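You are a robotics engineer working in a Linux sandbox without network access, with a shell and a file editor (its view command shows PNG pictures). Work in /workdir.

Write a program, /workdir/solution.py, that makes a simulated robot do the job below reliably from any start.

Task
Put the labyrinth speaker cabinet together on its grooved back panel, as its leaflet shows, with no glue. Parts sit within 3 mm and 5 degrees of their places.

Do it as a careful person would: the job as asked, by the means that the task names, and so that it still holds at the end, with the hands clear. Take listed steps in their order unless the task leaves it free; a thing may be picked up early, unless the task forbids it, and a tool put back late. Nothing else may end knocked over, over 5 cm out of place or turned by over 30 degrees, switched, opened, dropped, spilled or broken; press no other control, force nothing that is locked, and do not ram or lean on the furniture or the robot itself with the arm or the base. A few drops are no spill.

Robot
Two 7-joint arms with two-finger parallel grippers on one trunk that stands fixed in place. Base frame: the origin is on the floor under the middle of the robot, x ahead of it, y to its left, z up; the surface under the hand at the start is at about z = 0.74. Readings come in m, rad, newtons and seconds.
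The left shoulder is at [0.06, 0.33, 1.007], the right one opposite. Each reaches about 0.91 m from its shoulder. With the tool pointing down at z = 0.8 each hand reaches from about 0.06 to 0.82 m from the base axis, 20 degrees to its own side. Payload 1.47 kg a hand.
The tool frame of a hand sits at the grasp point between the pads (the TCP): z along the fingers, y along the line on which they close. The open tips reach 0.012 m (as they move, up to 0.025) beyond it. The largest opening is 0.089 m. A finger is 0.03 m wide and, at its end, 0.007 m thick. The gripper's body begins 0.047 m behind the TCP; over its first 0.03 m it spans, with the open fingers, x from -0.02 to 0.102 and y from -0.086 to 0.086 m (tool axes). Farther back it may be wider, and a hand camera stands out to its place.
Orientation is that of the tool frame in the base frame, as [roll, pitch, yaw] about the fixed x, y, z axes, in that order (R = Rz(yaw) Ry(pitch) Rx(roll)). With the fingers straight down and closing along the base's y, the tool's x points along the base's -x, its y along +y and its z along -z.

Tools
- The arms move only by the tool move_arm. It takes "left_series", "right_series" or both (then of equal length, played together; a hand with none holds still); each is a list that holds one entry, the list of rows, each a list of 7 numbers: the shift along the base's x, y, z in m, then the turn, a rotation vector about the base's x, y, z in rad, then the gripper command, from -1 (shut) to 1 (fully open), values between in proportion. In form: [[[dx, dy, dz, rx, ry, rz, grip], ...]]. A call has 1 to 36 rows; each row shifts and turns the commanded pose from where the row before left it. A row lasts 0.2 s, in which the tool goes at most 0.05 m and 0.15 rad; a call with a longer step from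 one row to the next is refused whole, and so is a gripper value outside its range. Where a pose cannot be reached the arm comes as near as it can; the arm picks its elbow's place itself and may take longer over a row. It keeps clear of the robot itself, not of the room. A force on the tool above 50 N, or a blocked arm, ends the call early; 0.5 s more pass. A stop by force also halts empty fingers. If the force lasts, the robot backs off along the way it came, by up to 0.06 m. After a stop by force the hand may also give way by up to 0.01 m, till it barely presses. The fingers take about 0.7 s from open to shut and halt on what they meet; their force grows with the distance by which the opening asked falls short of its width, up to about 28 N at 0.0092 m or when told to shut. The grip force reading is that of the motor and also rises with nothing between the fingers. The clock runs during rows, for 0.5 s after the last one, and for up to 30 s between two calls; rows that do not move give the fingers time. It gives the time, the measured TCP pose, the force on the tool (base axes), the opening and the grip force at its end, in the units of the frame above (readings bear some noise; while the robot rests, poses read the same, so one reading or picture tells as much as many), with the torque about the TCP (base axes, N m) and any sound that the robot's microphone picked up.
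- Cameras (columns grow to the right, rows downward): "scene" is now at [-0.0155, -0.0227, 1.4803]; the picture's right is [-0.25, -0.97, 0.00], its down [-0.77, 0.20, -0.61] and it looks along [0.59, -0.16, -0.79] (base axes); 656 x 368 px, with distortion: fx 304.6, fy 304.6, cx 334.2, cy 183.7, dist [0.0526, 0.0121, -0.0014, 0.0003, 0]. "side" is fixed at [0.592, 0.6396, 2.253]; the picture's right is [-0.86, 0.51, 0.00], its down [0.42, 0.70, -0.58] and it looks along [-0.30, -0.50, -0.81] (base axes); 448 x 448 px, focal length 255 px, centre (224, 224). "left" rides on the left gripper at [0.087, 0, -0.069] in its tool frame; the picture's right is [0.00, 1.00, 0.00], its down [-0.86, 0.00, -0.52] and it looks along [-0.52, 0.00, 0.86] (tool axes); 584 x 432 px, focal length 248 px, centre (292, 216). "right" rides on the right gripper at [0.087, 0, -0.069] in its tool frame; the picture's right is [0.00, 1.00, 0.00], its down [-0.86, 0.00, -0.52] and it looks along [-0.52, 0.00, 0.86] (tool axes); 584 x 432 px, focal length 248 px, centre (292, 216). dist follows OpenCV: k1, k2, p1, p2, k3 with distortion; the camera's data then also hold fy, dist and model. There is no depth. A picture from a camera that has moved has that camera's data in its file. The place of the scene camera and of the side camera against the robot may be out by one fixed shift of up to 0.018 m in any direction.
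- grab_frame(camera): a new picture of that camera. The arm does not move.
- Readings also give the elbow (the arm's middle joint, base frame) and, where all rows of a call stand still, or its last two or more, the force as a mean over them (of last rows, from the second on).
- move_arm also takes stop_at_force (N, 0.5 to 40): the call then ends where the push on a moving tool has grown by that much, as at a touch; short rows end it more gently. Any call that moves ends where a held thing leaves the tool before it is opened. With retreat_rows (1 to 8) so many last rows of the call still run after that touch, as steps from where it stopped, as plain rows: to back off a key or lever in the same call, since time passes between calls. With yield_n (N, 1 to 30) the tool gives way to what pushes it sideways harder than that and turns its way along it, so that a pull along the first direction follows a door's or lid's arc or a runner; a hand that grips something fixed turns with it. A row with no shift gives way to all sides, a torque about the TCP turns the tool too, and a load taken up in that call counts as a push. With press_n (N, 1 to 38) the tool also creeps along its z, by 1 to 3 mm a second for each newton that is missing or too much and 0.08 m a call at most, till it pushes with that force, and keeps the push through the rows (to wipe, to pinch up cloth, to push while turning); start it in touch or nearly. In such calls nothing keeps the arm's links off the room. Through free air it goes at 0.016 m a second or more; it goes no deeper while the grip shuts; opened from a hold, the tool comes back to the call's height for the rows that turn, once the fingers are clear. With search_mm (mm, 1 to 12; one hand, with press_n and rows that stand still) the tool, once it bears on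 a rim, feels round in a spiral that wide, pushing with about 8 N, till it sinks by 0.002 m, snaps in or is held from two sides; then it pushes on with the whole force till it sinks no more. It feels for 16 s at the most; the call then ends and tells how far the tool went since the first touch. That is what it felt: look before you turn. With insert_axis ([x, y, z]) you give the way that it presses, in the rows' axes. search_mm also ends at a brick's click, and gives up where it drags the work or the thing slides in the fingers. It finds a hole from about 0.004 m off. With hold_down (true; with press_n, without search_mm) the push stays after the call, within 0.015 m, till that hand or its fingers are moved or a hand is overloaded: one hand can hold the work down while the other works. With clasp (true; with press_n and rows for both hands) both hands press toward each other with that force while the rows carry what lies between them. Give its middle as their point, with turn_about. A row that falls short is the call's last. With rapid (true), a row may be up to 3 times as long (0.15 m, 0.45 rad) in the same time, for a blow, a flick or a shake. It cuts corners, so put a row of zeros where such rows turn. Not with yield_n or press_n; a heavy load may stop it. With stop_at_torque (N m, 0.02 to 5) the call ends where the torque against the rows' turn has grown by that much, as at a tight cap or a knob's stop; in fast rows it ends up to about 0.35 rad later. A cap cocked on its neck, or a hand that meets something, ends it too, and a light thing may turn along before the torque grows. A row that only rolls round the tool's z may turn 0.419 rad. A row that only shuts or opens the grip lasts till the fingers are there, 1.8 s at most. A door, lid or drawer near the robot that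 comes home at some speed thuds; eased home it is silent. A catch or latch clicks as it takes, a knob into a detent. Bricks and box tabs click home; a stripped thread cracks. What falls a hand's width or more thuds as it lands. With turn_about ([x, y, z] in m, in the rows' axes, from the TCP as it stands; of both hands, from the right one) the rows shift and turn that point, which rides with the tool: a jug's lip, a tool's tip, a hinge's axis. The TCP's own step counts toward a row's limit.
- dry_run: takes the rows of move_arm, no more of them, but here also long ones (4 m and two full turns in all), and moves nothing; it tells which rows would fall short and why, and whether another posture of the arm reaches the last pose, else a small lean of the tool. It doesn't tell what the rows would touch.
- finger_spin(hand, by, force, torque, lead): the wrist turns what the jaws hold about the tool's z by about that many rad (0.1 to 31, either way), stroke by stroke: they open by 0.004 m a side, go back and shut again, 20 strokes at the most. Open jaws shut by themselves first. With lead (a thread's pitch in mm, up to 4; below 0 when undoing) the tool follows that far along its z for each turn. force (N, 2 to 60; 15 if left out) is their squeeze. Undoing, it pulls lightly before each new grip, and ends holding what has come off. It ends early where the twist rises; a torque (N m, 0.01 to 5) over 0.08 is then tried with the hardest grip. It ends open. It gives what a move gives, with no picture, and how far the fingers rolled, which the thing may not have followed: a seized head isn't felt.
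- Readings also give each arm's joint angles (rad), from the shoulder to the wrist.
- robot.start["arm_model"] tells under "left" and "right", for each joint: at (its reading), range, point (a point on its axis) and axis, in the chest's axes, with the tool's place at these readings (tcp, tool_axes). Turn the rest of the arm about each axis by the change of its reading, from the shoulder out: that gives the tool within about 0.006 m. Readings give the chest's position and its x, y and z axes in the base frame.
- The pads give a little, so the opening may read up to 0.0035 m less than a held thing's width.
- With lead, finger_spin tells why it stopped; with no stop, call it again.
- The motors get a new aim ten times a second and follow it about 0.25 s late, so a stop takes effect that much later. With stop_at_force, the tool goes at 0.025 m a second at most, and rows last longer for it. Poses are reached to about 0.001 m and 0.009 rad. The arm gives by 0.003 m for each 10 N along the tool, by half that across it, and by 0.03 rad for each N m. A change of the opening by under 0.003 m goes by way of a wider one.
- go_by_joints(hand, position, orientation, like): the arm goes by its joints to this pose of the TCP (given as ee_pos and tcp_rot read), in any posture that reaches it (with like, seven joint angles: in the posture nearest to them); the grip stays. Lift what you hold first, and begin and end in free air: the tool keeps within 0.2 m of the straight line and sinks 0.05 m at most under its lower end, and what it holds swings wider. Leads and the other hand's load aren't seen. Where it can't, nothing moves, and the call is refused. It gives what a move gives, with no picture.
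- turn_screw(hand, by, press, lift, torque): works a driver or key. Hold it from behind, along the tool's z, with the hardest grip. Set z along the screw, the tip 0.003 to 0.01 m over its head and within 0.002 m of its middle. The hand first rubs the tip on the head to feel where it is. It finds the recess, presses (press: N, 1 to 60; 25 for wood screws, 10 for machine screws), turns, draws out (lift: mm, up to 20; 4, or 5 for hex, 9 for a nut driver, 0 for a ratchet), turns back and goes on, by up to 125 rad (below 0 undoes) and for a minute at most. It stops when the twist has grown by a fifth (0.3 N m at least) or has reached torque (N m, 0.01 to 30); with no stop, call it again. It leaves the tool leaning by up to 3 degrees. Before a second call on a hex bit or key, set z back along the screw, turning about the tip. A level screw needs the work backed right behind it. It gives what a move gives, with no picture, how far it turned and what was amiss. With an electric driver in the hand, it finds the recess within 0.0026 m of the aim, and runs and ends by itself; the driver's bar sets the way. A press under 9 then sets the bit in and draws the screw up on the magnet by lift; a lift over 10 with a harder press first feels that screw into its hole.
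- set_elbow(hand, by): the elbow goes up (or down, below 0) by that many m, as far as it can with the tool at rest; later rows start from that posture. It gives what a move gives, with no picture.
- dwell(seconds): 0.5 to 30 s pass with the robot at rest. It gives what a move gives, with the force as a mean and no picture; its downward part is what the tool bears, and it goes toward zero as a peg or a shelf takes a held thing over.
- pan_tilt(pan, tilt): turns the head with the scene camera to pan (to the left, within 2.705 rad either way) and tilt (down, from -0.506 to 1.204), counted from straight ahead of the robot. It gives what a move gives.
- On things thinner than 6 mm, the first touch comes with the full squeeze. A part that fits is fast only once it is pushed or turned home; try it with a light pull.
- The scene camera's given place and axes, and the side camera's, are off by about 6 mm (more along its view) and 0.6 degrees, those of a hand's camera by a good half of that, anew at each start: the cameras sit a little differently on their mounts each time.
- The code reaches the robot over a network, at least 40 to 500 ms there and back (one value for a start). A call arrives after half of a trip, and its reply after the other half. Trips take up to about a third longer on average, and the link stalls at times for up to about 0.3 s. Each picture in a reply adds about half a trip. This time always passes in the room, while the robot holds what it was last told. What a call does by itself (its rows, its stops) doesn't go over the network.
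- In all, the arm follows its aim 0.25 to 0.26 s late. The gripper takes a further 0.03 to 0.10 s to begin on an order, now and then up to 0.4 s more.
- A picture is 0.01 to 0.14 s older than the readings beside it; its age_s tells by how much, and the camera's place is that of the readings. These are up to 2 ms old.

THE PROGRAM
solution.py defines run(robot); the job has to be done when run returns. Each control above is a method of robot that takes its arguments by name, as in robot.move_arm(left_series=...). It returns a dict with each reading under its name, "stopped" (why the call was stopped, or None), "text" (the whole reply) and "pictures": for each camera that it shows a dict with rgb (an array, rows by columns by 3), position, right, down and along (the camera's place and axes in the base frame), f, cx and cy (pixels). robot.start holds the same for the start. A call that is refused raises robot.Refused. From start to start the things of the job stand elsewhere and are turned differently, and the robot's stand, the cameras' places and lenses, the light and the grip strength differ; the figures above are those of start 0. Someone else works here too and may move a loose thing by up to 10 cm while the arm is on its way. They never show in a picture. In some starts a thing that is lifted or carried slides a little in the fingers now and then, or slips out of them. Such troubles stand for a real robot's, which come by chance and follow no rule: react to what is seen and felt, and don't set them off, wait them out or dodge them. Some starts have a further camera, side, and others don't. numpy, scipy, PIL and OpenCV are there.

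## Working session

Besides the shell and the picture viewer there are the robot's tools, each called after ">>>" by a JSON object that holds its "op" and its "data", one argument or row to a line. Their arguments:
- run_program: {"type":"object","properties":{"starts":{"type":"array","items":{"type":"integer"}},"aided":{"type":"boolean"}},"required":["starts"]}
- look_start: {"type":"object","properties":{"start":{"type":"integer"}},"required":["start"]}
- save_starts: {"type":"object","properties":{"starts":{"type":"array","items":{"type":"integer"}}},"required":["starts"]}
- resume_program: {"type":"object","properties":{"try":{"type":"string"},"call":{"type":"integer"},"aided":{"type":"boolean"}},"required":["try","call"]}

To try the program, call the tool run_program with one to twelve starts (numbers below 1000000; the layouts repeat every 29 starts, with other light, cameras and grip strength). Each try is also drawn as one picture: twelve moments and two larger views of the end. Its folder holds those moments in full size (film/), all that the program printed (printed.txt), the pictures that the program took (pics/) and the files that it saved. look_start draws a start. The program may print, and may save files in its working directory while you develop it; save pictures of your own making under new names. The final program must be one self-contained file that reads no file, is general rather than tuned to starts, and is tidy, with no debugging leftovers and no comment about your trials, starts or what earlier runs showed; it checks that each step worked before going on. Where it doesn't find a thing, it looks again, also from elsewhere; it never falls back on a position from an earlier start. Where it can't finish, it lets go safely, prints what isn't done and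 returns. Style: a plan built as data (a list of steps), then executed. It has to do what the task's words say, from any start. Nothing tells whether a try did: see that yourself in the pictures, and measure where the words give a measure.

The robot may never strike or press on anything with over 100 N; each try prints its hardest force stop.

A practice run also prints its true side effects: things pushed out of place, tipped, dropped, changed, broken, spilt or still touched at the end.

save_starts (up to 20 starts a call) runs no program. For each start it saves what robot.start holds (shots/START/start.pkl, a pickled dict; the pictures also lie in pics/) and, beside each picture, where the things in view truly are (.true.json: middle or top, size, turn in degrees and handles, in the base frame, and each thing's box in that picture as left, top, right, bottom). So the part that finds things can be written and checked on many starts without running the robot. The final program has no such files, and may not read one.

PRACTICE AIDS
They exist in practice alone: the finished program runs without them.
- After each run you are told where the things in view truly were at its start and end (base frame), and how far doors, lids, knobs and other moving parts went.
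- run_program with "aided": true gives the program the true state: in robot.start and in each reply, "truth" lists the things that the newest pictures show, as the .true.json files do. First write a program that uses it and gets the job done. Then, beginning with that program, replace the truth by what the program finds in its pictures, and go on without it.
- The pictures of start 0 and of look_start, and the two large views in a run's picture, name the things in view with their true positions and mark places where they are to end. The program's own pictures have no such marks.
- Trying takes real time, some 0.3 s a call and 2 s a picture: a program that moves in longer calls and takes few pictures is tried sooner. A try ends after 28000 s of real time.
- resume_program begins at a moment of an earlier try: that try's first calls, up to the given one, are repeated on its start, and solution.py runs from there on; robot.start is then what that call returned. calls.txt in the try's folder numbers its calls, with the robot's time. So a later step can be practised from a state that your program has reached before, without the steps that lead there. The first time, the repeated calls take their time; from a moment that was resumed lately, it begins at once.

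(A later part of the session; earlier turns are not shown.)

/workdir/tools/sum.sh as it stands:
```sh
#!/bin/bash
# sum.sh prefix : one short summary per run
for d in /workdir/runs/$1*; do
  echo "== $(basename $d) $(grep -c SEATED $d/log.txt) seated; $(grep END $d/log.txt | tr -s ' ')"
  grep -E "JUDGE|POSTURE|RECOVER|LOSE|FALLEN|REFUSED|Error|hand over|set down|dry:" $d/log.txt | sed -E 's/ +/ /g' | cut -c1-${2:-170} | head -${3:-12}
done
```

```bash
cd /workdir; ls; ls runs | tail -12; tools/sum.sh 035 | cut -c1-220 | head -80
```

```text
__pycache__
build.sh
exp
pics
runs
shots
solution.py
src
start0
tools
view
031_start53
032_start53
033_start53
034_start33
035_start54
035_start55
035_start56
035_start57
035_start58
035_start70
035_start75
035_start79
== 035_start54 14 seated; [ 536 850s 853r] END
[ 182 301s 359r] move set down [420. -90. 763.] [0. 0. 0.] value 7.6
[ 536 850s 856r] JUDGE (['second divider [-50.1 -36.9 -0. ] tilt 0.0', 'first dowel [171.5 136.3 0. ] tilt 1.0', 'second dowel [ 1.5 136.3 0. ] tilt 1.0', 'fourth dowel [
== 035_start55 14 seated; [ 559 932s 868r] END
[ 327 553s 536r] RECOVER Astray the long wall has left the fingers
[ 327 553s 536r] LOSE long wall [597.6 115.6 861.5] [-1.1 0.8 59.3]
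[ 336 566s 548r] FALLEN long wall v[59, 60, 61] from [597.6 115.6 861.5] [-1.1 0.8 59.3] -> [614.1 131.3 777.7] [ 0.1 -0.1 60.7] 2s ('free', 0.97) TRUE [614. 131. 778.] y
[ 559 932s 869r] JUDGE (['third dowel [ 0.5 -138.2 0. ] tilt 2.0', 'fourth dowel [ 0.9 -138.3 0. ] tilt 2.0'], np.float64(138.3))
== 035_start56 14 seated; [ 607 1083s 1030r] END
[ 182 328s 374r] RECOVER Trouble the damper does not come between the fingers
[ 203 376s 416r] move set down [360. 60. 763.] [0. 0. 0.] value 8.4
[ 362 642s 629r] RECOVER Astray the long wall has left the fingers
[ 362 642s 629r] LOSE long wall [635.1 273.1 860.1] [ -0.5 -0.6 -64.2]
[ 371 656s 641r] FALLEN long wall v[66, 67, 68] from [635.1 273.1 860.1] [ -0.5 -0.6 -64.2] -> [615. 297.7 766. ] [-90. -0. 112.7] 3s ('flat', 0.98) TRUE [615. 297. 766.]
[ 379 684s 675r] move hand over [462.6 75.1 904.3] [ 45. 0. -28.6] value 15.2
[ 607 1083s 1031r] JUDGE (['second divider [-50.5 -37.4 -0. ] tilt 0.0', 'third divider [-100.5 0.2 -0. ] tilt 0.0', 'first damper unseen', 'second damper unseen', 'first
== 035_start57 14 seated; [ 521 993s 926r] END
[ 521 993s 927r] JUDGE (['third dowel [ 0.2 -138.4 0. ] tilt 0.0', 'fourth dowel [ -0.2 -136.5 0. ] tilt 0.0'], np.float64(138.4))
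== 035_start58 14 seated; [ 550 894s 838r] END
[ 184 308s 325r] move set down [450. 120. 763.] [0. 0. 0.] value 7.2
[ 550 894s 839r] JUDGE (['first dowel [168.8 -0.3 0. ] tilt 0.0', 'fourth dowel [170.2 0.4 0. ] tilt 0.0'], np.float64(170.2))
== 035_start70 14 seated; [ 570 932s 906r] END
[ 296 490s 504r] move set down [480. 0. 770.] [0. 0. 0.] value 7.8
[ 570 932s 907r] JUDGE (['third dowel [ -0.4 -138.6 0. ] tilt 0.0', 'fourth dowel [ 0.5 -138.3 0. ] tilt 1.0'], np.float64(138.6))
== 035_start75 14 seated; [ 531 1039s 940r] END
[ 187 394s 400r] move set down [390. 0. 763.] [0. 0. 0.] value 7.7
[ 531 1039s 940r] JUDGE (['first dowel [170. 0. 0.] tilt 0.0', 'fourth dowel [170. 0. 0.] tilt 0.0'], np.float64(170.0))
== 035_start79 4 seated; [ 266 533s 517r] END
[ 181 352s 373r] RECOVER Trouble the damper does not come between the fingers
[ 202 402s 412r] RECOVER Trouble the damper does not come between the fingers
[ 220 446s 442r] RECOVER Trouble the damper does not come between the fingers
[ 239 491s 480r] move set down [390. 240. 763.] [0. 0. 0.] value 9.3
[ 248 514s 501r] RECOVER Trouble the right arm did not get there: fell short
[ 251 517s 503r] RECOVER Trouble the right arm did not get there: fell short
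[ 254 520s 506r] RECOVER Trouble the right arm did not get there: fell short
[ 257 524s 509r] RECOVER Trouble the right arm did not get there: fell short
[ 260 527s 511r] RECOVER Trouble the right arm did not get there: fell short
[ 266 533s 518r] JUDGE (['second damper [-51.6 0.3 -0. ] tilt 0.0', 'first short wall [ 261.3 -220.1 -1. ] tilt 0.0', 'second short wall [ 43.3 -220.1 -1. ] tilt 0.0', 'f
```

```bash
cd /workdir; wc -l src/*; cat src/a_base.py src/e_arm.py
```

```text
   109 src/a_base.py
   218 src/b_shapes.py
   183 src/c_vision.py
   229 src/d_search.py
   167 src/e_arm.py
   368 src/f_plan.py
   570 src/g_bench.py
   391 src/h_steps.py
  2235 total
"""Assembles the labyrinth speaker cabinet on its grooved back panel."""
from dataclasses import dataclass, replace
from functools import lru_cache
from itertools import combinations, product

import cv2
import numpy as np
from scipy.ndimage import gaussian_filter1d
from scipy.spatial.transform import Rotation

MM = 1e-3
DEG = np.pi / 180
TABLE = 0.74
UP = np.array([0.0, 0.0, 1.0])
DOWNWARD = np.diag([-1.0, 1.0, -1.0])


class Trouble(Exception):
    """Something did not go as intended; body is the thing that it concerns, if any."""

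    def __init__(self, text, body=None):
        super().__init__(text if body is None else f'the {body.shape.name} {text}')
        self.body = body


class Astray(Trouble):
    """A thing is not where it was thought to be, and has to be looked for."""


class Blocked(Trouble):
    """The fingers cannot get at a part."""


# ---------------------------------------------------------------- geometry

def spin(vector):
    return Rotation.from_rotvec(vector).as_matrix()


def turn_of(matrix):
    return Rotation.from_matrix(matrix[:3, :3]).as_rotvec()


def pose(place=(0, 0, 0), yaw=0.0, axes=None):
    T = np.eye(4)
    T[:3, :3] = spin(UP * yaw) if axes is None else axes
    T[:3, 3] = place
    return T


def twist(step):
    return pose(step[:3], axes=spin(step[3:]))


def inverse(T):
    return pose(-T[:3, :3].T @ T[:3, 3], axes=T[:3, :3].T)


def apply(T, points):
    """Moves points by one pose or by each of many."""
    return np.asarray(points, float) @ T[..., :3, :3].swapaxes(-1, -2) + (T[:3, 3] if T.ndim == 2 else T[..., None, :3, 3])


def shifted(T, shift):
    return pose(T[:3, 3] + shift, axes=T[:3, :3])


def raised(T, height):
    return shifted(T, UP * height)


def backed(T, distance):
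    return shifted(T, -T[:3, 2] * distance)


def unit(vector):
    return vector / np.maximum(np.linalg.norm(vector, axis=-1, keepdims=True), 1e-12)


def wrap(angle, period=2 * np.pi):
    return (angle + period / 2) % period - period / 2


def yaw_of(T):
    return np.arctan2(T[1, 0], T[0, 0])


def gap(A, B):
    """The shift and the turn, in base axes, that lead from pose A to pose B."""
    return B[:3, 3] - A[:3, 3], turn_of(B[:3, :3] @ A[:3, :3].T)


def tool_axes(heading, lean=(0, 0, 0)):
    return spin(lean) @ spin(UP * heading) @ DOWNWARD


def heading_of(T):
    """The turn about the vertical of one tool pose or many."""
    axes = T[..., :3, :3] @ DOWNWARD
    return np.arctan2(axes[..., 1, 0] - axes[..., 0, 1], axes[..., 0, 0] + axes[..., 1, 1])


def lean_of(T):
    axis = np.cross(-UP, T[:3, 2])
    return unit(axis) * np.arctan2(np.linalg.norm(axis), -T[2, 2])


def turned_about(point, turn):
    return pose(point) @ pose(axes=spin(turn)) @ pose(-np.asarray(point))


# ---------------------------------------------------------------- arms

WIDEST = 0.089
PRESS_DOWN = dict(insert_axis=[0, 0, -1])


class Arm:
    """One arm. T is the measured pose of its tool and aim the pose that it was last sent to."""

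    def __init__(self, robot, name, report):
        self.robot, self.name, self.report = robot, name, report
        self.side = 1 if name == 'left' else -1
        self.shoulder = np.array([0.06, 0.33 * self.side, 1.007])
        self.parking = pose((0.5, 0.6 * self.side, 1.03), axes=tool_axes(150 * DEG * self.side))
        self.mount = CAMERA_MOUNT.copy()
        self.cast = 0.0
        self.read(robot.start)
        self.aim = self.T.copy()
        self.grip = WIDEST
        self.load = self.grasp = None

    def read(self, reply):
        def get(key):
            return np.array(reply[f'{self.name}_{key}'], float)

        self.T = pose(get('ee_pos'), axes=Rotation.from_euler('xyz', get('tcp_rot')).as_matrix())
        self.force = get('mean force' if f'{self.name}_mean force' in reply else 'contact_force')
        self.torque = get('torque')
        self.opening = float(get('gripper_width'))
        self.joints = get('joint angles')

    def where(self, tools=None):
        return self.T if tools is None else tools[self.name]

    def wrist_offset(self, T):
        return T[..., :3, 3] - 0.247 * T[..., :3, 2] - self.shoulder

    def bearing(self, T):
        offset = self.wrist_offset(T)
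        return np.arctan2(offset[..., 1], offset[..., 0])

    def wrist_angle(self, T):
        """Roughly the last joint's angle at this pose."""
        return wrap(self.side * (heading_of(T) - self.bearing(T)) - np.pi + 0.1)

    def spare_reach(self, T):
        """How far the arm is from being stretched at this pose."""
        offset = self.wrist_offset(T)
        along = (offset * T[..., :3, 2]).sum(-1)
        across = np.sqrt(np.maximum((offset ** 2).sum(-1) - along ** 2, 0))
        return 0.649 - np.hypot(along, across - 0.076)

    def strain(self, T):
        """How awkward these tool poses are for the arm; infinite where it cannot take them."""
        spare, wrist = self.spare_reach(T), np.abs(self.wrist_angle(T))
        lean = np.arccos(np.clip(-T[..., 2, 2], -1, 1))
        cost = 40 * np.maximum(0.06 - spare, 0) + 3 * np.maximum(wrist - 2.1, 0) + 2 * lean ** 2
        near = np.hypot(*np.moveaxis(self.wrist_offset(T), -1, 0)[:2]) < 0.2
        return np.where((spare < 0.006) | (wrist > 2.65) | (lean > 66 * DEG) | near, np.inf, cost)

    def within_reach(self, T, spare=0.005):
        inward = -unit(self.wrist_offset(T) * (1, 1, 0))
        for _ in range(150):
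            if self.spare_reach(T) >= spare:
                break
            T = shifted(T, inward * 2 * MM)
        return T

    def rows(self, poses):
        grip = float(np.clip(2 * self.grip / WIDEST - 1, -1, 1))
        rows = [[float(v) for v in np.concatenate(gap(a, b))] + [grip] for a, b in zip([self.aim] + poses, poses)]
        return {f'{self.name}_series': [rows]}

    def can_follow(self, poses):
        poses = poses[::-1][::len(poses) // 36 + 1][::-1]
        return 'fall short' not in self.robot.dry_run(**self.rows(poses))['text']

    def send(self, poses, still=2, **options):
        """Leads the tool through the poses, a row each. Returns why it stopped, or None."""
        path = [self.aim]
        for T in poses:
            shift, turn = gap(path[-1], T)
            count = int(max(np.linalg.norm(shift) / 0.049, np.linalg.norm(turn) / 0.149)) + 1
            path += [pose(T[:3, 3] - shift * s, axes=spin(-turn * s) @ T[:3, :3]) for s in np.arange(count)[::-1] / count]
        path = path[1:] + path[-1:] * still
        for first in range(0, len(path), 36):
            batch = path[first:first + 36]
            stop = self.take(self.robot.move_arm(**self.rows(batch), **options), batch[-1], 'press_n' in options)
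            if stop:
                return stop
        return None

    def take(self, reply, goal, pressed=False):
        """Takes in the reply to a move. Returns why the tool stopped short of its goal, or None."""
        self.report(reply)
        shift, turn = gap(self.T, goal)
        astray = not pressed and (np.linalg.norm(shift) > 8 * MM or np.linalg.norm(turn) > 0.05)
        stop = reply['stopped'] or ('fell short' if astray else None)
        there = np.linalg.norm(shift) < 1.5 * MM and np.linalg.norm(turn) < 0.015
        self.aim = goal if there and not stop and not pressed else self.T.copy()
        if self.load and ('left the tool' in str(stop) or self.opening < max(self.grasp.width - 5 * MM, 1.5 * MM)):
            raise Astray('has left the fingers', self.let_go())
        return stop

    def let_go(self):
        part, self.load = self.load, None
        part.pass_to(None)
        return part

    def line(self, start, goal, speed=0.04, laps=0):
        heading, lean = heading_of(start), lean_of(start)
        turn, bend = wrap(heading_of(goal) - heading) + 2 * np.pi * laps, lean_of(goal) - lean
        shift = goal[:3, 3] - start[:3, 3]
        steps = max(np.linalg.norm(shift) / speed, (abs(turn) + np.linalg.norm(bend)) / min(0.14, 6 * speed))
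        count = int(np.ceil(steps - 1e-3))
        return [pose(start[:3, 3] + shift * s, axes=tool_axes(heading + turn * s, lean + bend * s))
                for s in np.arange(1, count + 1) / max(count, 1)]

    def swing(self, start, goal):
        """The path to a pose, turning the way round that the wrist allows."""
        now = self.joints[6] + wrap(self.wrist_angle(start) - self.joints[6])
        turn = wrap(heading_of(goal) - heading_of(start)) - self.bearing(goal) + self.bearing(start)
        laps = np.round((self.wrist_angle(goal) - now - self.side * turn) / (2 * np.pi))
        return self.line(start, goal, laps=self.side * laps)

    def move(self, goal, speed=0.02, **options):
        return self.send(self.line(self.aim, goal, speed), **options)

    def feel(self, goal, force):
        """Goes slowly towards a pose, and tells whether something stopped it on the way."""
        return self.move(goal, 0.004, still=1, stop_at_force=force) is not None

    def settle(self, goal, tolerance=0.6 * MM, lever=0.05, tries=4):
        """Goes to a pose and corrects it by the readings. Tells whether something stopped the tool."""
        if self.move(goal, 0.008, still=1, stop_at_force=6):
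            return True
        for _ in range(tries):
            shift, turn = gap(self.T, goal)
            if max(np.linalg.norm(shift), lever * np.linalg.norm(turn)) < tolerance:
                break
            self.aim = pose(goal[:3, 3] - 0.8 * shift, axes=spin(-0.8 * turn) @ goal[:3, :3])
            self.send([goal], still=1)
        return False

    def at_ease(self):
        """Whether the elbow is up and a little out, so that all joints have room."""
        return -0.5 < self.joints[2] < 1.0

    def fly(self, goal):
        """Goes by the joints, through free air, into an easy posture at the pose or else on the way there."""
        ahead = pose((0.55, 0.25 * self.side, 1.0), axes=DOWNWARD)
        ahead[:3, :3] = tool_axes(heading_of(goal) + self.bearing(ahead) - self.bearing(goal))
        for T in (goal, ahead, self.parking):
            posture = [-self.side * self.bearing(T) - 0.3, 0.6, 0.4, 1.7, -0.2, 1.2, self.wrist_angle(T)]
            try:
                return self.take(self.robot.go_by_joints(
                    hand=self.name, position=T[:3, 3].tolist(), like=[float(angle) for angle in posture],
                    orientation=Rotation.from_matrix(T[:3, :3]).as_euler('xyz').tolist()), T)
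            except self.robot.Refused:
                continue
        return None

    def set_grip(self, opening):
        self.grip = opening
        return self.send([], still=3)
```

```bash
cd /workdir; cat src/f_plan.py
```

```text
# ---------------------------------------------------------------- choosing grasps

@dataclass(frozen=True, eq=False)
class Grasp:
    """The tool's pose T on a part. Only a fitting grasp serves to put the part in its place, and only
    a square one to take it over. A part that is gripped across a corner may stay wider by the slack.
    The hand may come askew, turned about the vertical, and leave it to the fingers to square the part."""
    T: np.ndarray
    width: float
    opening: float
    cost: float
    fitting: bool
    square: bool
    slack: float = 0.0
    askew: float = 0.0

    def onto(self, T):
        """The tool poses for taking a part at one pose, or at several with the same middle."""
        return turned_about(T[..., :3, 3].reshape(-1, 3)[0], UP * self.askew) @ T @ self.T

    def hand(self, opening):
        """Points on the hand while it closes from this opening."""
        points, shut = gripper_points(opening), gripper_points(self.width)
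        return np.vstack([points, shut[shut[:, 2] > points[:, 2].max()]])


def pinches(shape, closing, approach, anchors, depth, pitches, spare, cost=0.0, fitting=False, width=None):
    """Grasps whose fingers enter at the anchors (mm) and reach so deep, pitched about the pads."""
    width = width or 2 * shape.half[closing]
    found = []
    for anchor in np.array(anchors) * MM:
        pads = anchor + np.array(approach) * depth * MM / 2
        for pitch, flip in grid(pitches, (1, -1)):
            z, y = spin(AXES[closing] * pitch * DEG) @ approach, AXES[closing] * flip
            T = pose(pads + z * (depth * MM / 2 - finger_reach(width)), axes=np.stack([np.cross(y, z), y, z], 1))
            body = gripper_points(width)[gripper_points(width)[:, 2] < -0.04]
            if box_distance(apply(T, body), np.eye(4), shape.half).min() > 5 * MM:
                off_centre = np.linalg.norm(np.cross(anchor, approach))
                found.append(Grasp(T, width, width + spare * MM, cost + abs(pitch) / 60 + 15 * off_centre,
                                   fitting, pitch == 0))
    return found


@lru_cache(None)
def gripper_points(opening):
    """Points on the gripper and the wrist, in the tool frame."""
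    clouds = []
    for T, half in gripper_boxes(opening) + [(pose((0, 0, -0.24)), np.array([0.055, 0.055, 0.07]))]:
        spacing = 8 * MM if T[2, 3] > -0.03 else 16 * MM if T[2, 3] > -0.1 else 32 * MM
        clouds.append(apply(T, box_skin(half, spacing)))
    return np.vstack(clouds)


def board_grasps(shape):
    x, y, z = shape.half / MM
    along = [s for s in (0, 12, -12, 26, -26, 45, -45) if abs(s) < x - 12]
    grasps = pinches(shape, 1, -UP, [(s, 0, z) for s in along], 25, (0, 15, -15, 30, -30), 18, fitting=True)
    grasps += pinches(shape, 1, -AXES[0], [(x, 0, 0)], 25, (0, 30, -30), 18, cost=1.5)
    flat = [(s, y, 0) for s in (0, 28, -28)]
    for depth, pitches, cost in ((2 * y - 1.5, (0,), 1), (2 * y - 4, (0,), 2), (2 * y - 6.5, (20, -20), 3)):
        grasps += pinches(shape, 2, -AXES[1], flat, depth, pitches, 16, cost)
    if shape is LONG_WALL:
        grasps += pinches(shape, 1, UP, [(s, 0, -z) for s in along[::2]], 25, (0, 30, -30), 18, cost=1)
    return grasps


def damper_grasps():
    pitches = (0, 15, -15, 30, -30, 45, -45, 60, -60)
    grasps = (pinches(DAMPER, 1, -UP, [(0, 0, 23)], 30, pitches, 16, fitting=True)
              + pinches(DAMPER, 1, -AXES[0], [(19.5, 0, 0)], 28, pitches[:7], 16)
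              + pinches(DAMPER, 0, -UP, [(0, 0, 23)], 30, pitches, 18))
    return grasps + [replace(grasp, askew=skew * DEG, cost=grasp.cost + 0.15, square=False)
                     for grasp in grasps if grasp.fitting and abs(grasp.T[0, 2]) > 0.6 for skew in (12, -12)]


def dowel_grasps():
    grasps = pinches(DOWEL, 1, -UP, [(0, 0, 15)], 12, (0, 12, -12, 24, -24), 16, fitting=True)
    grasps += pinches(DOWEL, 1, -AXES[0], [(3, 0, 19)], 5, (0,), 12)
    grasps += pinches(DOWEL, 2, -AXES[0], [(3, 0, 0), (3, 7, 0), (3, 13.5, 0)], 5, (0,), 8, cost=3)
    across = pinches(DOWEL, 1, -AXES[0], [(3, 0, 0), (3, 0, 10)], 5, (0,), 8, cost=3)
    for grasp, skew in [(grasp, skew * DEG) for grasp in across[:2] for skew in (15, -15, 30, -30, 50, -50, 70, -70)]:
        length, width = np.abs(spin(UP * skew)[:2, :2]) @ (0.03, 0.006)
        T, slack = grasp.T @ pose(yaw=skew) @ pose((0.0165 - length / 2, 0, 0)), width - grasp.width
        grasps.append(replace(grasp, T=T, opening=grasp.opening + slack, cost=5 + abs(skew), square=False, slack=slack))
    return grasps + across


def baffle_grasps():
    return [grasp for depth, cost in ((22, 0), (15, 0.5), (10.5, 1))
            for grasp in pinches(BAFFLE, 0, -UP, [(109.35, 0, 6)], depth, (0,), 13, cost, True, 21.3 * MM)]


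def turns(*vectors):
    return [pose(axes=spin(np.array(v) * DEG)) for v in vectors]


@dataclass
class Handling:
    """How a kind of part may be held, the turns that leave it alike, and how it may be set down.
    Only the first so many of those turns serve to put it in its place."""
    grasps: list
    symmetries: list
    stances: list
    fitting_turns: int = 8


FLIPS = turns((0, 0, 0), (0, 0, 180), (180, 0, 0), (0, 180, 0))
HANDLING = {
    DIVIDER: Handling(board_grasps(DIVIDER), FLIPS, FLIPS[:1]),
    SHORT_WALL: Handling(board_grasps(SHORT_WALL), FLIPS, FLIPS[:1]),
    LONG_WALL: Handling(board_grasps(LONG_WALL), FLIPS[:2], FLIPS[:1]),
    DAMPER: Handling(damper_grasps(), [a @ b for a in FLIPS for b in turns((0, 0, 0), (90, 0, 0))],
                     turns((0, 0, 0), (0, 90, 0))),
    DOWEL: Handling(dowel_grasps(), [a @ b for a in turns(*[(0, 0, k) for k in range(0, 180, 30)]) for b in FLIPS],
                    turns((0, 90, 0)), 4),
    BAFFLE: Handling(baffle_grasps(), FLIPS[:1], turns((0, 0, 0), (0, 0, 180))),
}


class Clutter:
    """A map of how deep each point of the table lies within things that are not part of the kit."""
    origin, cell, size = np.array([0.3, -0.7]), 0.005, (170, 260)

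    def __init__(self, sights):
        cells = grid(*map(np.arange, self.size), [0]) * self.cell + np.r_[self.origin, TABLE]
        free, seen = np.zeros((2, len(cells)), bool)
        for sight in sights:
            row, column, shows = sight.locate(apply(inverse(sight.camera), cells))
            warmth = cv2.GaussianBlur(sight.view.warmth, (0, 0), 1)[row, column] - sight.view.arm.cast
            usable = ~sight.hidden[row, column]
            free |= usable & (warmth < 0.06) & ~sight.glare[row, column]
            seen |= usable & shows & ~sight.covered[row, column]
        taken = (~free & (seen | (cells[:, 0] > 0.85))).reshape(self.size).astype(np.uint8)
        taken = cv2.morphologyEx(cv2.morphologyEx(taken, cv2.MORPH_OPEN, np.ones((5, 5))), cv2.MORPH_CLOSE, np.ones((7, 7)))
        self.depth = (cv2.distanceTransform(taken, cv2.DIST_L2, 3) - cv2.distanceTransform(1 - taken, cv2.DIST_L2, 3)) * self.cell

    def depth_at(self, points):
        index = np.clip((points[..., :2] - self.origin) / self.cell + 0.5, 0, np.array(self.size) - 1).astype(int)
        return self.depth[index[..., 0], index[..., 1]]

    def cost(self, points):
        """Reaching over clutter costs a little, and much where it is low enough to touch what leans back."""
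        depth, height = self.depth_at(points), points[..., 2] - TABLE
        over = np.where(height < 0.26, depth + 0.01, 0).max(-1)
        return 25 * np.maximum(over, 0) + 400 * np.maximum((depth + 0.003 - 0.5 * height).max(-1), 0)


def clearance(points, bodies):
    """For each cloud of points, its distance from the table and the bodies, up to 3 cm."""
    nearest = np.minimum(points[..., 2].min(-1) - TABLE, 0.03)
    for body in bodies:
        T, half = body.where(), body.shape.half
        near = (np.abs(points - T[:3, 3]) < np.abs(T[:3, :3]) @ half + 0.03).all(-1)
        distance = np.full(near.shape, np.inf)
        distance[near] = box_distance(points[near], T, half)
        nearest = np.minimum(nearest, distance.min(-1))
    return nearest


SET_DOWN_COST, HANDOVER_COST = 7.0, 12.0


class Planner:
    """Finds the cheapest way for the hands to get a part to one of its entries. An entry is a list
    of poses of the part that one hand must be able to pass through, with a fitting grasp if so asked."""

    def __init__(self, bench, part, entries, fitting=True):
        self.bench, self.part = bench, part
        self.handling = HANDLING[part.shape]
        self.symmetries = np.array(self.handling.symmetries)
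        self.obstacles = [body for body in bench.bodies if part not in (body, body.carrier)]
        self.grasps = list(self.handling.grasps)
        if isinstance(part.carrier, Arm):
            self.grasps.append(replace(part.carrier.grasp, T=inverse(part.T), square=False))
        self.own = np.array([grasp.cost for grasp in self.grasps])
        self.direct = {arm: self.entry_costs(arm, entries, fitting) for arm in bench.arms}
        self.value = {arm: self.direct[arm].min((1, 2)) for arm in bench.arms}
        self.stands = self.meetings = None

    def hand_costs(self, arm, tools, hand, usable=True):
        """The costs of bringing the points of a hand to the tool poses."""
        cost = np.where(usable, arm.strain(tools), np.inf)
        usable = np.isfinite(cost)
        if usable.any():
            points = apply(tools[usable], hand)
            room = clearance(points, self.obstacles)
            cost[usable] += (np.where(room < 0.7 * MM, np.inf, 2 * np.maximum(1 - room / (7 * MM), 0) ** 2)
                             + self.bench.clutter.cost(points))
        return cost

    def costs(self, arm, poses, spare=None, fitting=False):
        """The costs of holding the part at the poses, by grasp, pose and symmetry."""
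        turned, fits = np.array(poses)[:, None] @ self.symmetries, np.arange(len(self.symmetries)) < self.handling.fitting_turns
        return np.array([self.hand_costs(arm, turned @ grasp.T, grasp.hand(grasp.width + spare if spare else grasp.opening),
                                         (fits & grasp.fitting) | (not fitting)) for grasp in self.grasps])

    def entry_costs(self, arm, entries, fitting):
        return np.stack([self.costs(arm, entry, 8 * MM, fitting).mean(1) for entry in entries], 1)

    def pick_costs(self):
        """The costs of picking the part up, by hand, grasp and symmetry."""
        tools = [grasp.onto(self.part.where() @ self.symmetries) for grasp in self.grasps]
        return np.array([[self.hand_costs(arm, T, grasp.hand(grasp.opening)) + self.bench.bad_luck(arm, T) + grasp.cost
                          for grasp, T in zip(self.grasps, tools)] for arm in self.bench.arms])

    def choose_pluck(self):
        """How to pinch a board or damper from above by its edges, however it lies: hand and grasp, or None."""
        T, shape, options = self.part.where(), self.part.shape, [(np.inf, None)]
        if shape in (DOWEL, BAFFLE):
            return None
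        skin, thickness = box_skin(shape.half, 2 * MM) @ T[:3, :3].T, 2 * shape.half.min()
        headings = np.add.outer(np.arctan2(T[1, :3], T[0, :3]), (0, np.pi)).ravel()
        for heading, along, depth in grid(headings, np.arange(-48, 49, 12) * MM, np.arange(6, 40, 3) * MM):
            points = skin @ tool_axes(heading)
            points = points[np.abs(points[:, 0] - along) < 0.012]
            if abs(along) > shape.half.max() - 0.01 or not len(points):
                continue
            tip = points[:, 2].min() + depth
            held = points[points[:, 2] < tip, 1]
            width = np.ptp(held)
            if max(thickness, 0.75 * np.ptp(points[:, 1])) <= width + MM < WIDEST - 8 * MM:
                tool = pose(T[:3, 3], axes=tool_axes(heading)) @ pose((along, held.min() + width / 2, tip - finger_reach(width)))
                grasp = Grasp(inverse(T) @ tool, thickness, width + 9 * MM, 0, False, False, width - thickness + 3 * MM)
                options += [(self.hand_costs(arm, tool[None], grasp.hand(grasp.opening))[0] + self.bench.bad_luck(arm, tool)
                             + 20 * abs(along) + 100 * width - 200 * min(depth, np.ptp(points[:, 2])), (arm, grasp))
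                            for arm in self.bench.arms]
        return min(options, key=lambda option: option[0])[1]

    def clear_shifts(self):
        """The shifts, shortest first, by which the part can slide without pushing anything."""
        T, shape = self.part.where(), self.part.shape
        skin, long_way = apply(T, shape.skin), T[:3, shape.half.argmax()]
        others = [(b.where(), b.shape.half) for b in self.obstacles if self.part.distance_from(b) < 0.16]
        directions = spin(np.outer(np.arange(12) * 30 * DEG, UP)) @ unit(long_way * (1, 1, 0))
        for length, direction in product((0.012, 0.025, 0.05, 0.09, 0.15), directions):
            path = skin + np.linspace(0, length, 8)[:, None, None] * direction
            rooms = [box_distance(path, *other).min(1) for other in others] + [-self.bench.clutter.depth_at(path).max(1)]
            if all(room.min() > min(room[0], 2 * MM) - MM for room in rooms) and path[-1, :, 0].min() > 0.27:
                yield direction * length

    def choose_drag(self):
        """How to drag a lying part by its top to where it can be picked up: hand, tool pose and shift, or None."""
        T, shape, hand, options = self.part.where(), self.part.shape, gripper_points(0), []
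        if shape.depth_below(T) > shape.half.min() + 0.015:
            return None
        long_way = T[:3, shape.half.argmax()] * shape.half.max()
        presses = {arm: np.array([pressing(T[:3, 3] + long_way * along + UP * shape.half.min(), heading, arm, lean)
                                  for along, heading, lean in grid((0, 0.6, -0.6), np.arange(24) * 15 * DEG, (0, 0.35, 0.7))])
                   for arm in self.bench.arms}
        for shift in self.clear_shifts():
            if options and np.linalg.norm(shift) > np.linalg.norm(options[0][3]) + 0.03:
                break
            picking = min((self.costs(arm, [shifted(T, shift)]).min((1, 2)) + self.own).min() for arm in presses)
            for arm, tools in presses.items() if np.isfinite(picking) else ():
                costs = np.max([self.hand_costs(arm, pose(shift * s) @ tools, hand) for s in (0, 0.5, 1)], axis=0)
                costs += self.bench.bad_luck(arm, tools)
                costs += 30 * np.linalg.norm(apply(tools, [UP * finger_reach(0)])[:, 0] - T[:3, 3], axis=1)
                if np.isfinite(costs.min()):
                    options.append((costs.min() + picking, arm, tools[costs.argmin()], shift))
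        return min(options, key=lambda option: option[0])[1:] if options else None

    def in_the_way(self):
        """The fewest other parts that have to go, from the top down, before the part can be picked up."""
        everything = self.obstacles
        near = [b for b in everything if b.shape in HANDLING and self.part.distance_from(b) < 0.06]
        for count in range(4):
            options = []
            for group in combinations(near, count):
                self.obstacles = [body for body in everything if body not in group]
                options.append((self.pick_costs().min() + sum(8 * b.shape.half[0] for b in group), group))
            cost, group = min(options, key=lambda option: option[0], default=(np.inf, ()))
            if np.isfinite(cost):
                return sorted(group, key=lambda b: -b.where()[2, 3])
        raise Astray('lies where the fingers cannot get at it', self.part)

    def find_meetings(self, place):
        """For each hand and grasp, the ways to offer the part: (cost, other grasp, symmetry, pose)."""
        meetings = {arm: [[] for _ in self.grasps] for arm in self.bench.arms}
        for i, given in enumerate(self.grasps):
            boxes = gripper_boxes(given.opening)
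            for j, taken in enumerate(self.grasps):
                tools = self.symmetries @ taken.T
                chosen = np.flatnonzero(taken.square & (np.abs(tools[:, :3, 2] @ given.T[:3, 2] + 0.1) < 0.45))
                points = apply(inverse(given.T) @ tools[chosen], gripper_points(taken.opening))
                rooms = np.min([box_distance(points, T, half).min(-1) for T, half in boxes], axis=0)
                for k, room in zip(chosen[rooms > 3 * MM], rooms[rooms > 3 * MM]):
                    for giver, taker in (self.bench.arms, self.bench.arms[::-1]):
                        poses = offers(given.T, tools[k], giver, place)
                        cost = giver.strain(poses @ given.T) + taker.strain(poses @ tools[k]) + max(2 - room / 0.006, 0)
                        meetings[giver][i].append((cost.min(), j, k, poses[cost.argmin()]))
        return meetings

    def allow_regrasps(self, handovers):
        """Lowers the value of each grasp by what setting the part down or handing it over can gain."""
        arms = self.bench.arms
        if self.stands is None:
            self.stands = self.bench.free_stands(self.part)
            self.standing = {arm: self.costs(arm, self.stands) for arm in arms}
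        if handovers and self.meetings is None:
            self.meetings = self.find_meetings(np.r_[self.stands[0][:2, 3], 0.92])
        for _ in range(3):
            self.onward = SET_DOWN_COST + np.min([(self.standing[arm].min(2) + (self.own + self.value[arm])[:, None])
                                                  [:len(self.handling.grasps)].min(0) for arm in arms], axis=0)
            for arm in arms:
                self.value[arm] = np.minimum(self.value[arm], (self.standing[arm].min(2) + self.onward).min(1))
                for i in range(len(self.grasps)) if self.meetings else ():
                    self.value[arm][i] = min(self.value[arm][i], self.best_meeting(arm, i)[0])

    def best_meeting(self, arm, i):
        value = self.value[self.bench.other(arm)]
        options = [(cost + HANDOVER_COST + self.own[j] + value[j], j, k, T) for cost, j, k, T in self.meetings[arm][i]]
        return min(options, key=lambda option: option[0], default=(np.inf,))

    def widen_until(self, total):
        for limit, handovers in ((SET_DOWN_COST + 3, False), (SET_DOWN_COST + HANDOVER_COST + 3, True)):
            if total() > limit:
                self.allow_regrasps(handovers)
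        if not np.isfinite(total()):
            raise Blocked('cannot be held in any useful way', self.part)

    def choose_pick(self):
        """The hand, the grasp and the symmetry with which to pick the part up."""
        arms, costs = self.bench.arms, self.pick_costs()
        if not np.isfinite(costs.min()):
            raise Blocked('is hemmed in', self.part)

        def totals():
            return costs + np.array([self.value[arm] for arm in arms])[..., None]

        self.widen_until(lambda: totals().min())
        a, i, k = np.unravel_index(totals().argmin(), costs.shape)
        return arms[a], self.grasps[i], self.symmetries[k]

    def choose_move(self):
        """What the hand that holds the part does next, as the name of a move and its arguments."""
        arm = self.part.carrier
        direct = self.direct[arm][-1]
        self.widen_until(lambda: self.value[arm][-1] - 4)
        if direct.min() <= self.value[arm][-1]:
            entry, k = np.unravel_index(direct.argmin(), direct.shape)
            return 'enter', self.symmetries[k], entry
        costs = self.standing[arm][-1] + self.onward[:, None]
        if self.meetings is None or costs.min() <= self.best_meeting(arm, -1)[0]:
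            stand, k = np.unravel_index(costs.argmin(), costs.shape)
            return 'set down', self.symmetries[k], self.stands[stand]
        _, j, k, T = self.best_meeting(arm, -1)
        return 'hand over', self.symmetries[k], (self.grasps[j], T @ self.symmetries[k])


def pressing(point, heading, arm, lean):
    """The tool pose, leaning towards the arm's shoulder, at which the shut fingertips touch the point."""
    axes = tool_axes(heading, np.cross(unit((point - arm.shoulder) * (1, 1, 0)), UP) * lean)
    tips = gripper_points(0) @ axes.T
    return pose(point - tips[tips[:, 2] < tips[:, 2].min() + MM].mean(0), axes=axes)


def offers(given, taken, giver, place):
    """Poses of a part at which two hands with these grasps lean alike, each from its own side."""
    down, across = unit(given[:3, 2] + taken[:3, 2]), unit(given[:3, 2] - taken[:3, 2])
    own = np.stack([across, down, np.cross(across, down)], 1)
    poses = []
    for yaw in (0, 0.5, -0.5):
        pointing = spin(UP * yaw) @ (0, -giver.side, 0)
        axes = np.stack([pointing, -UP, np.cross(pointing, -UP)], 1) @ own.T
        poses.append(pose(place - axes @ (given[:3, 3] + taken[:3, 3]) / 2, axes=axes))
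    return np.array(poses)
```

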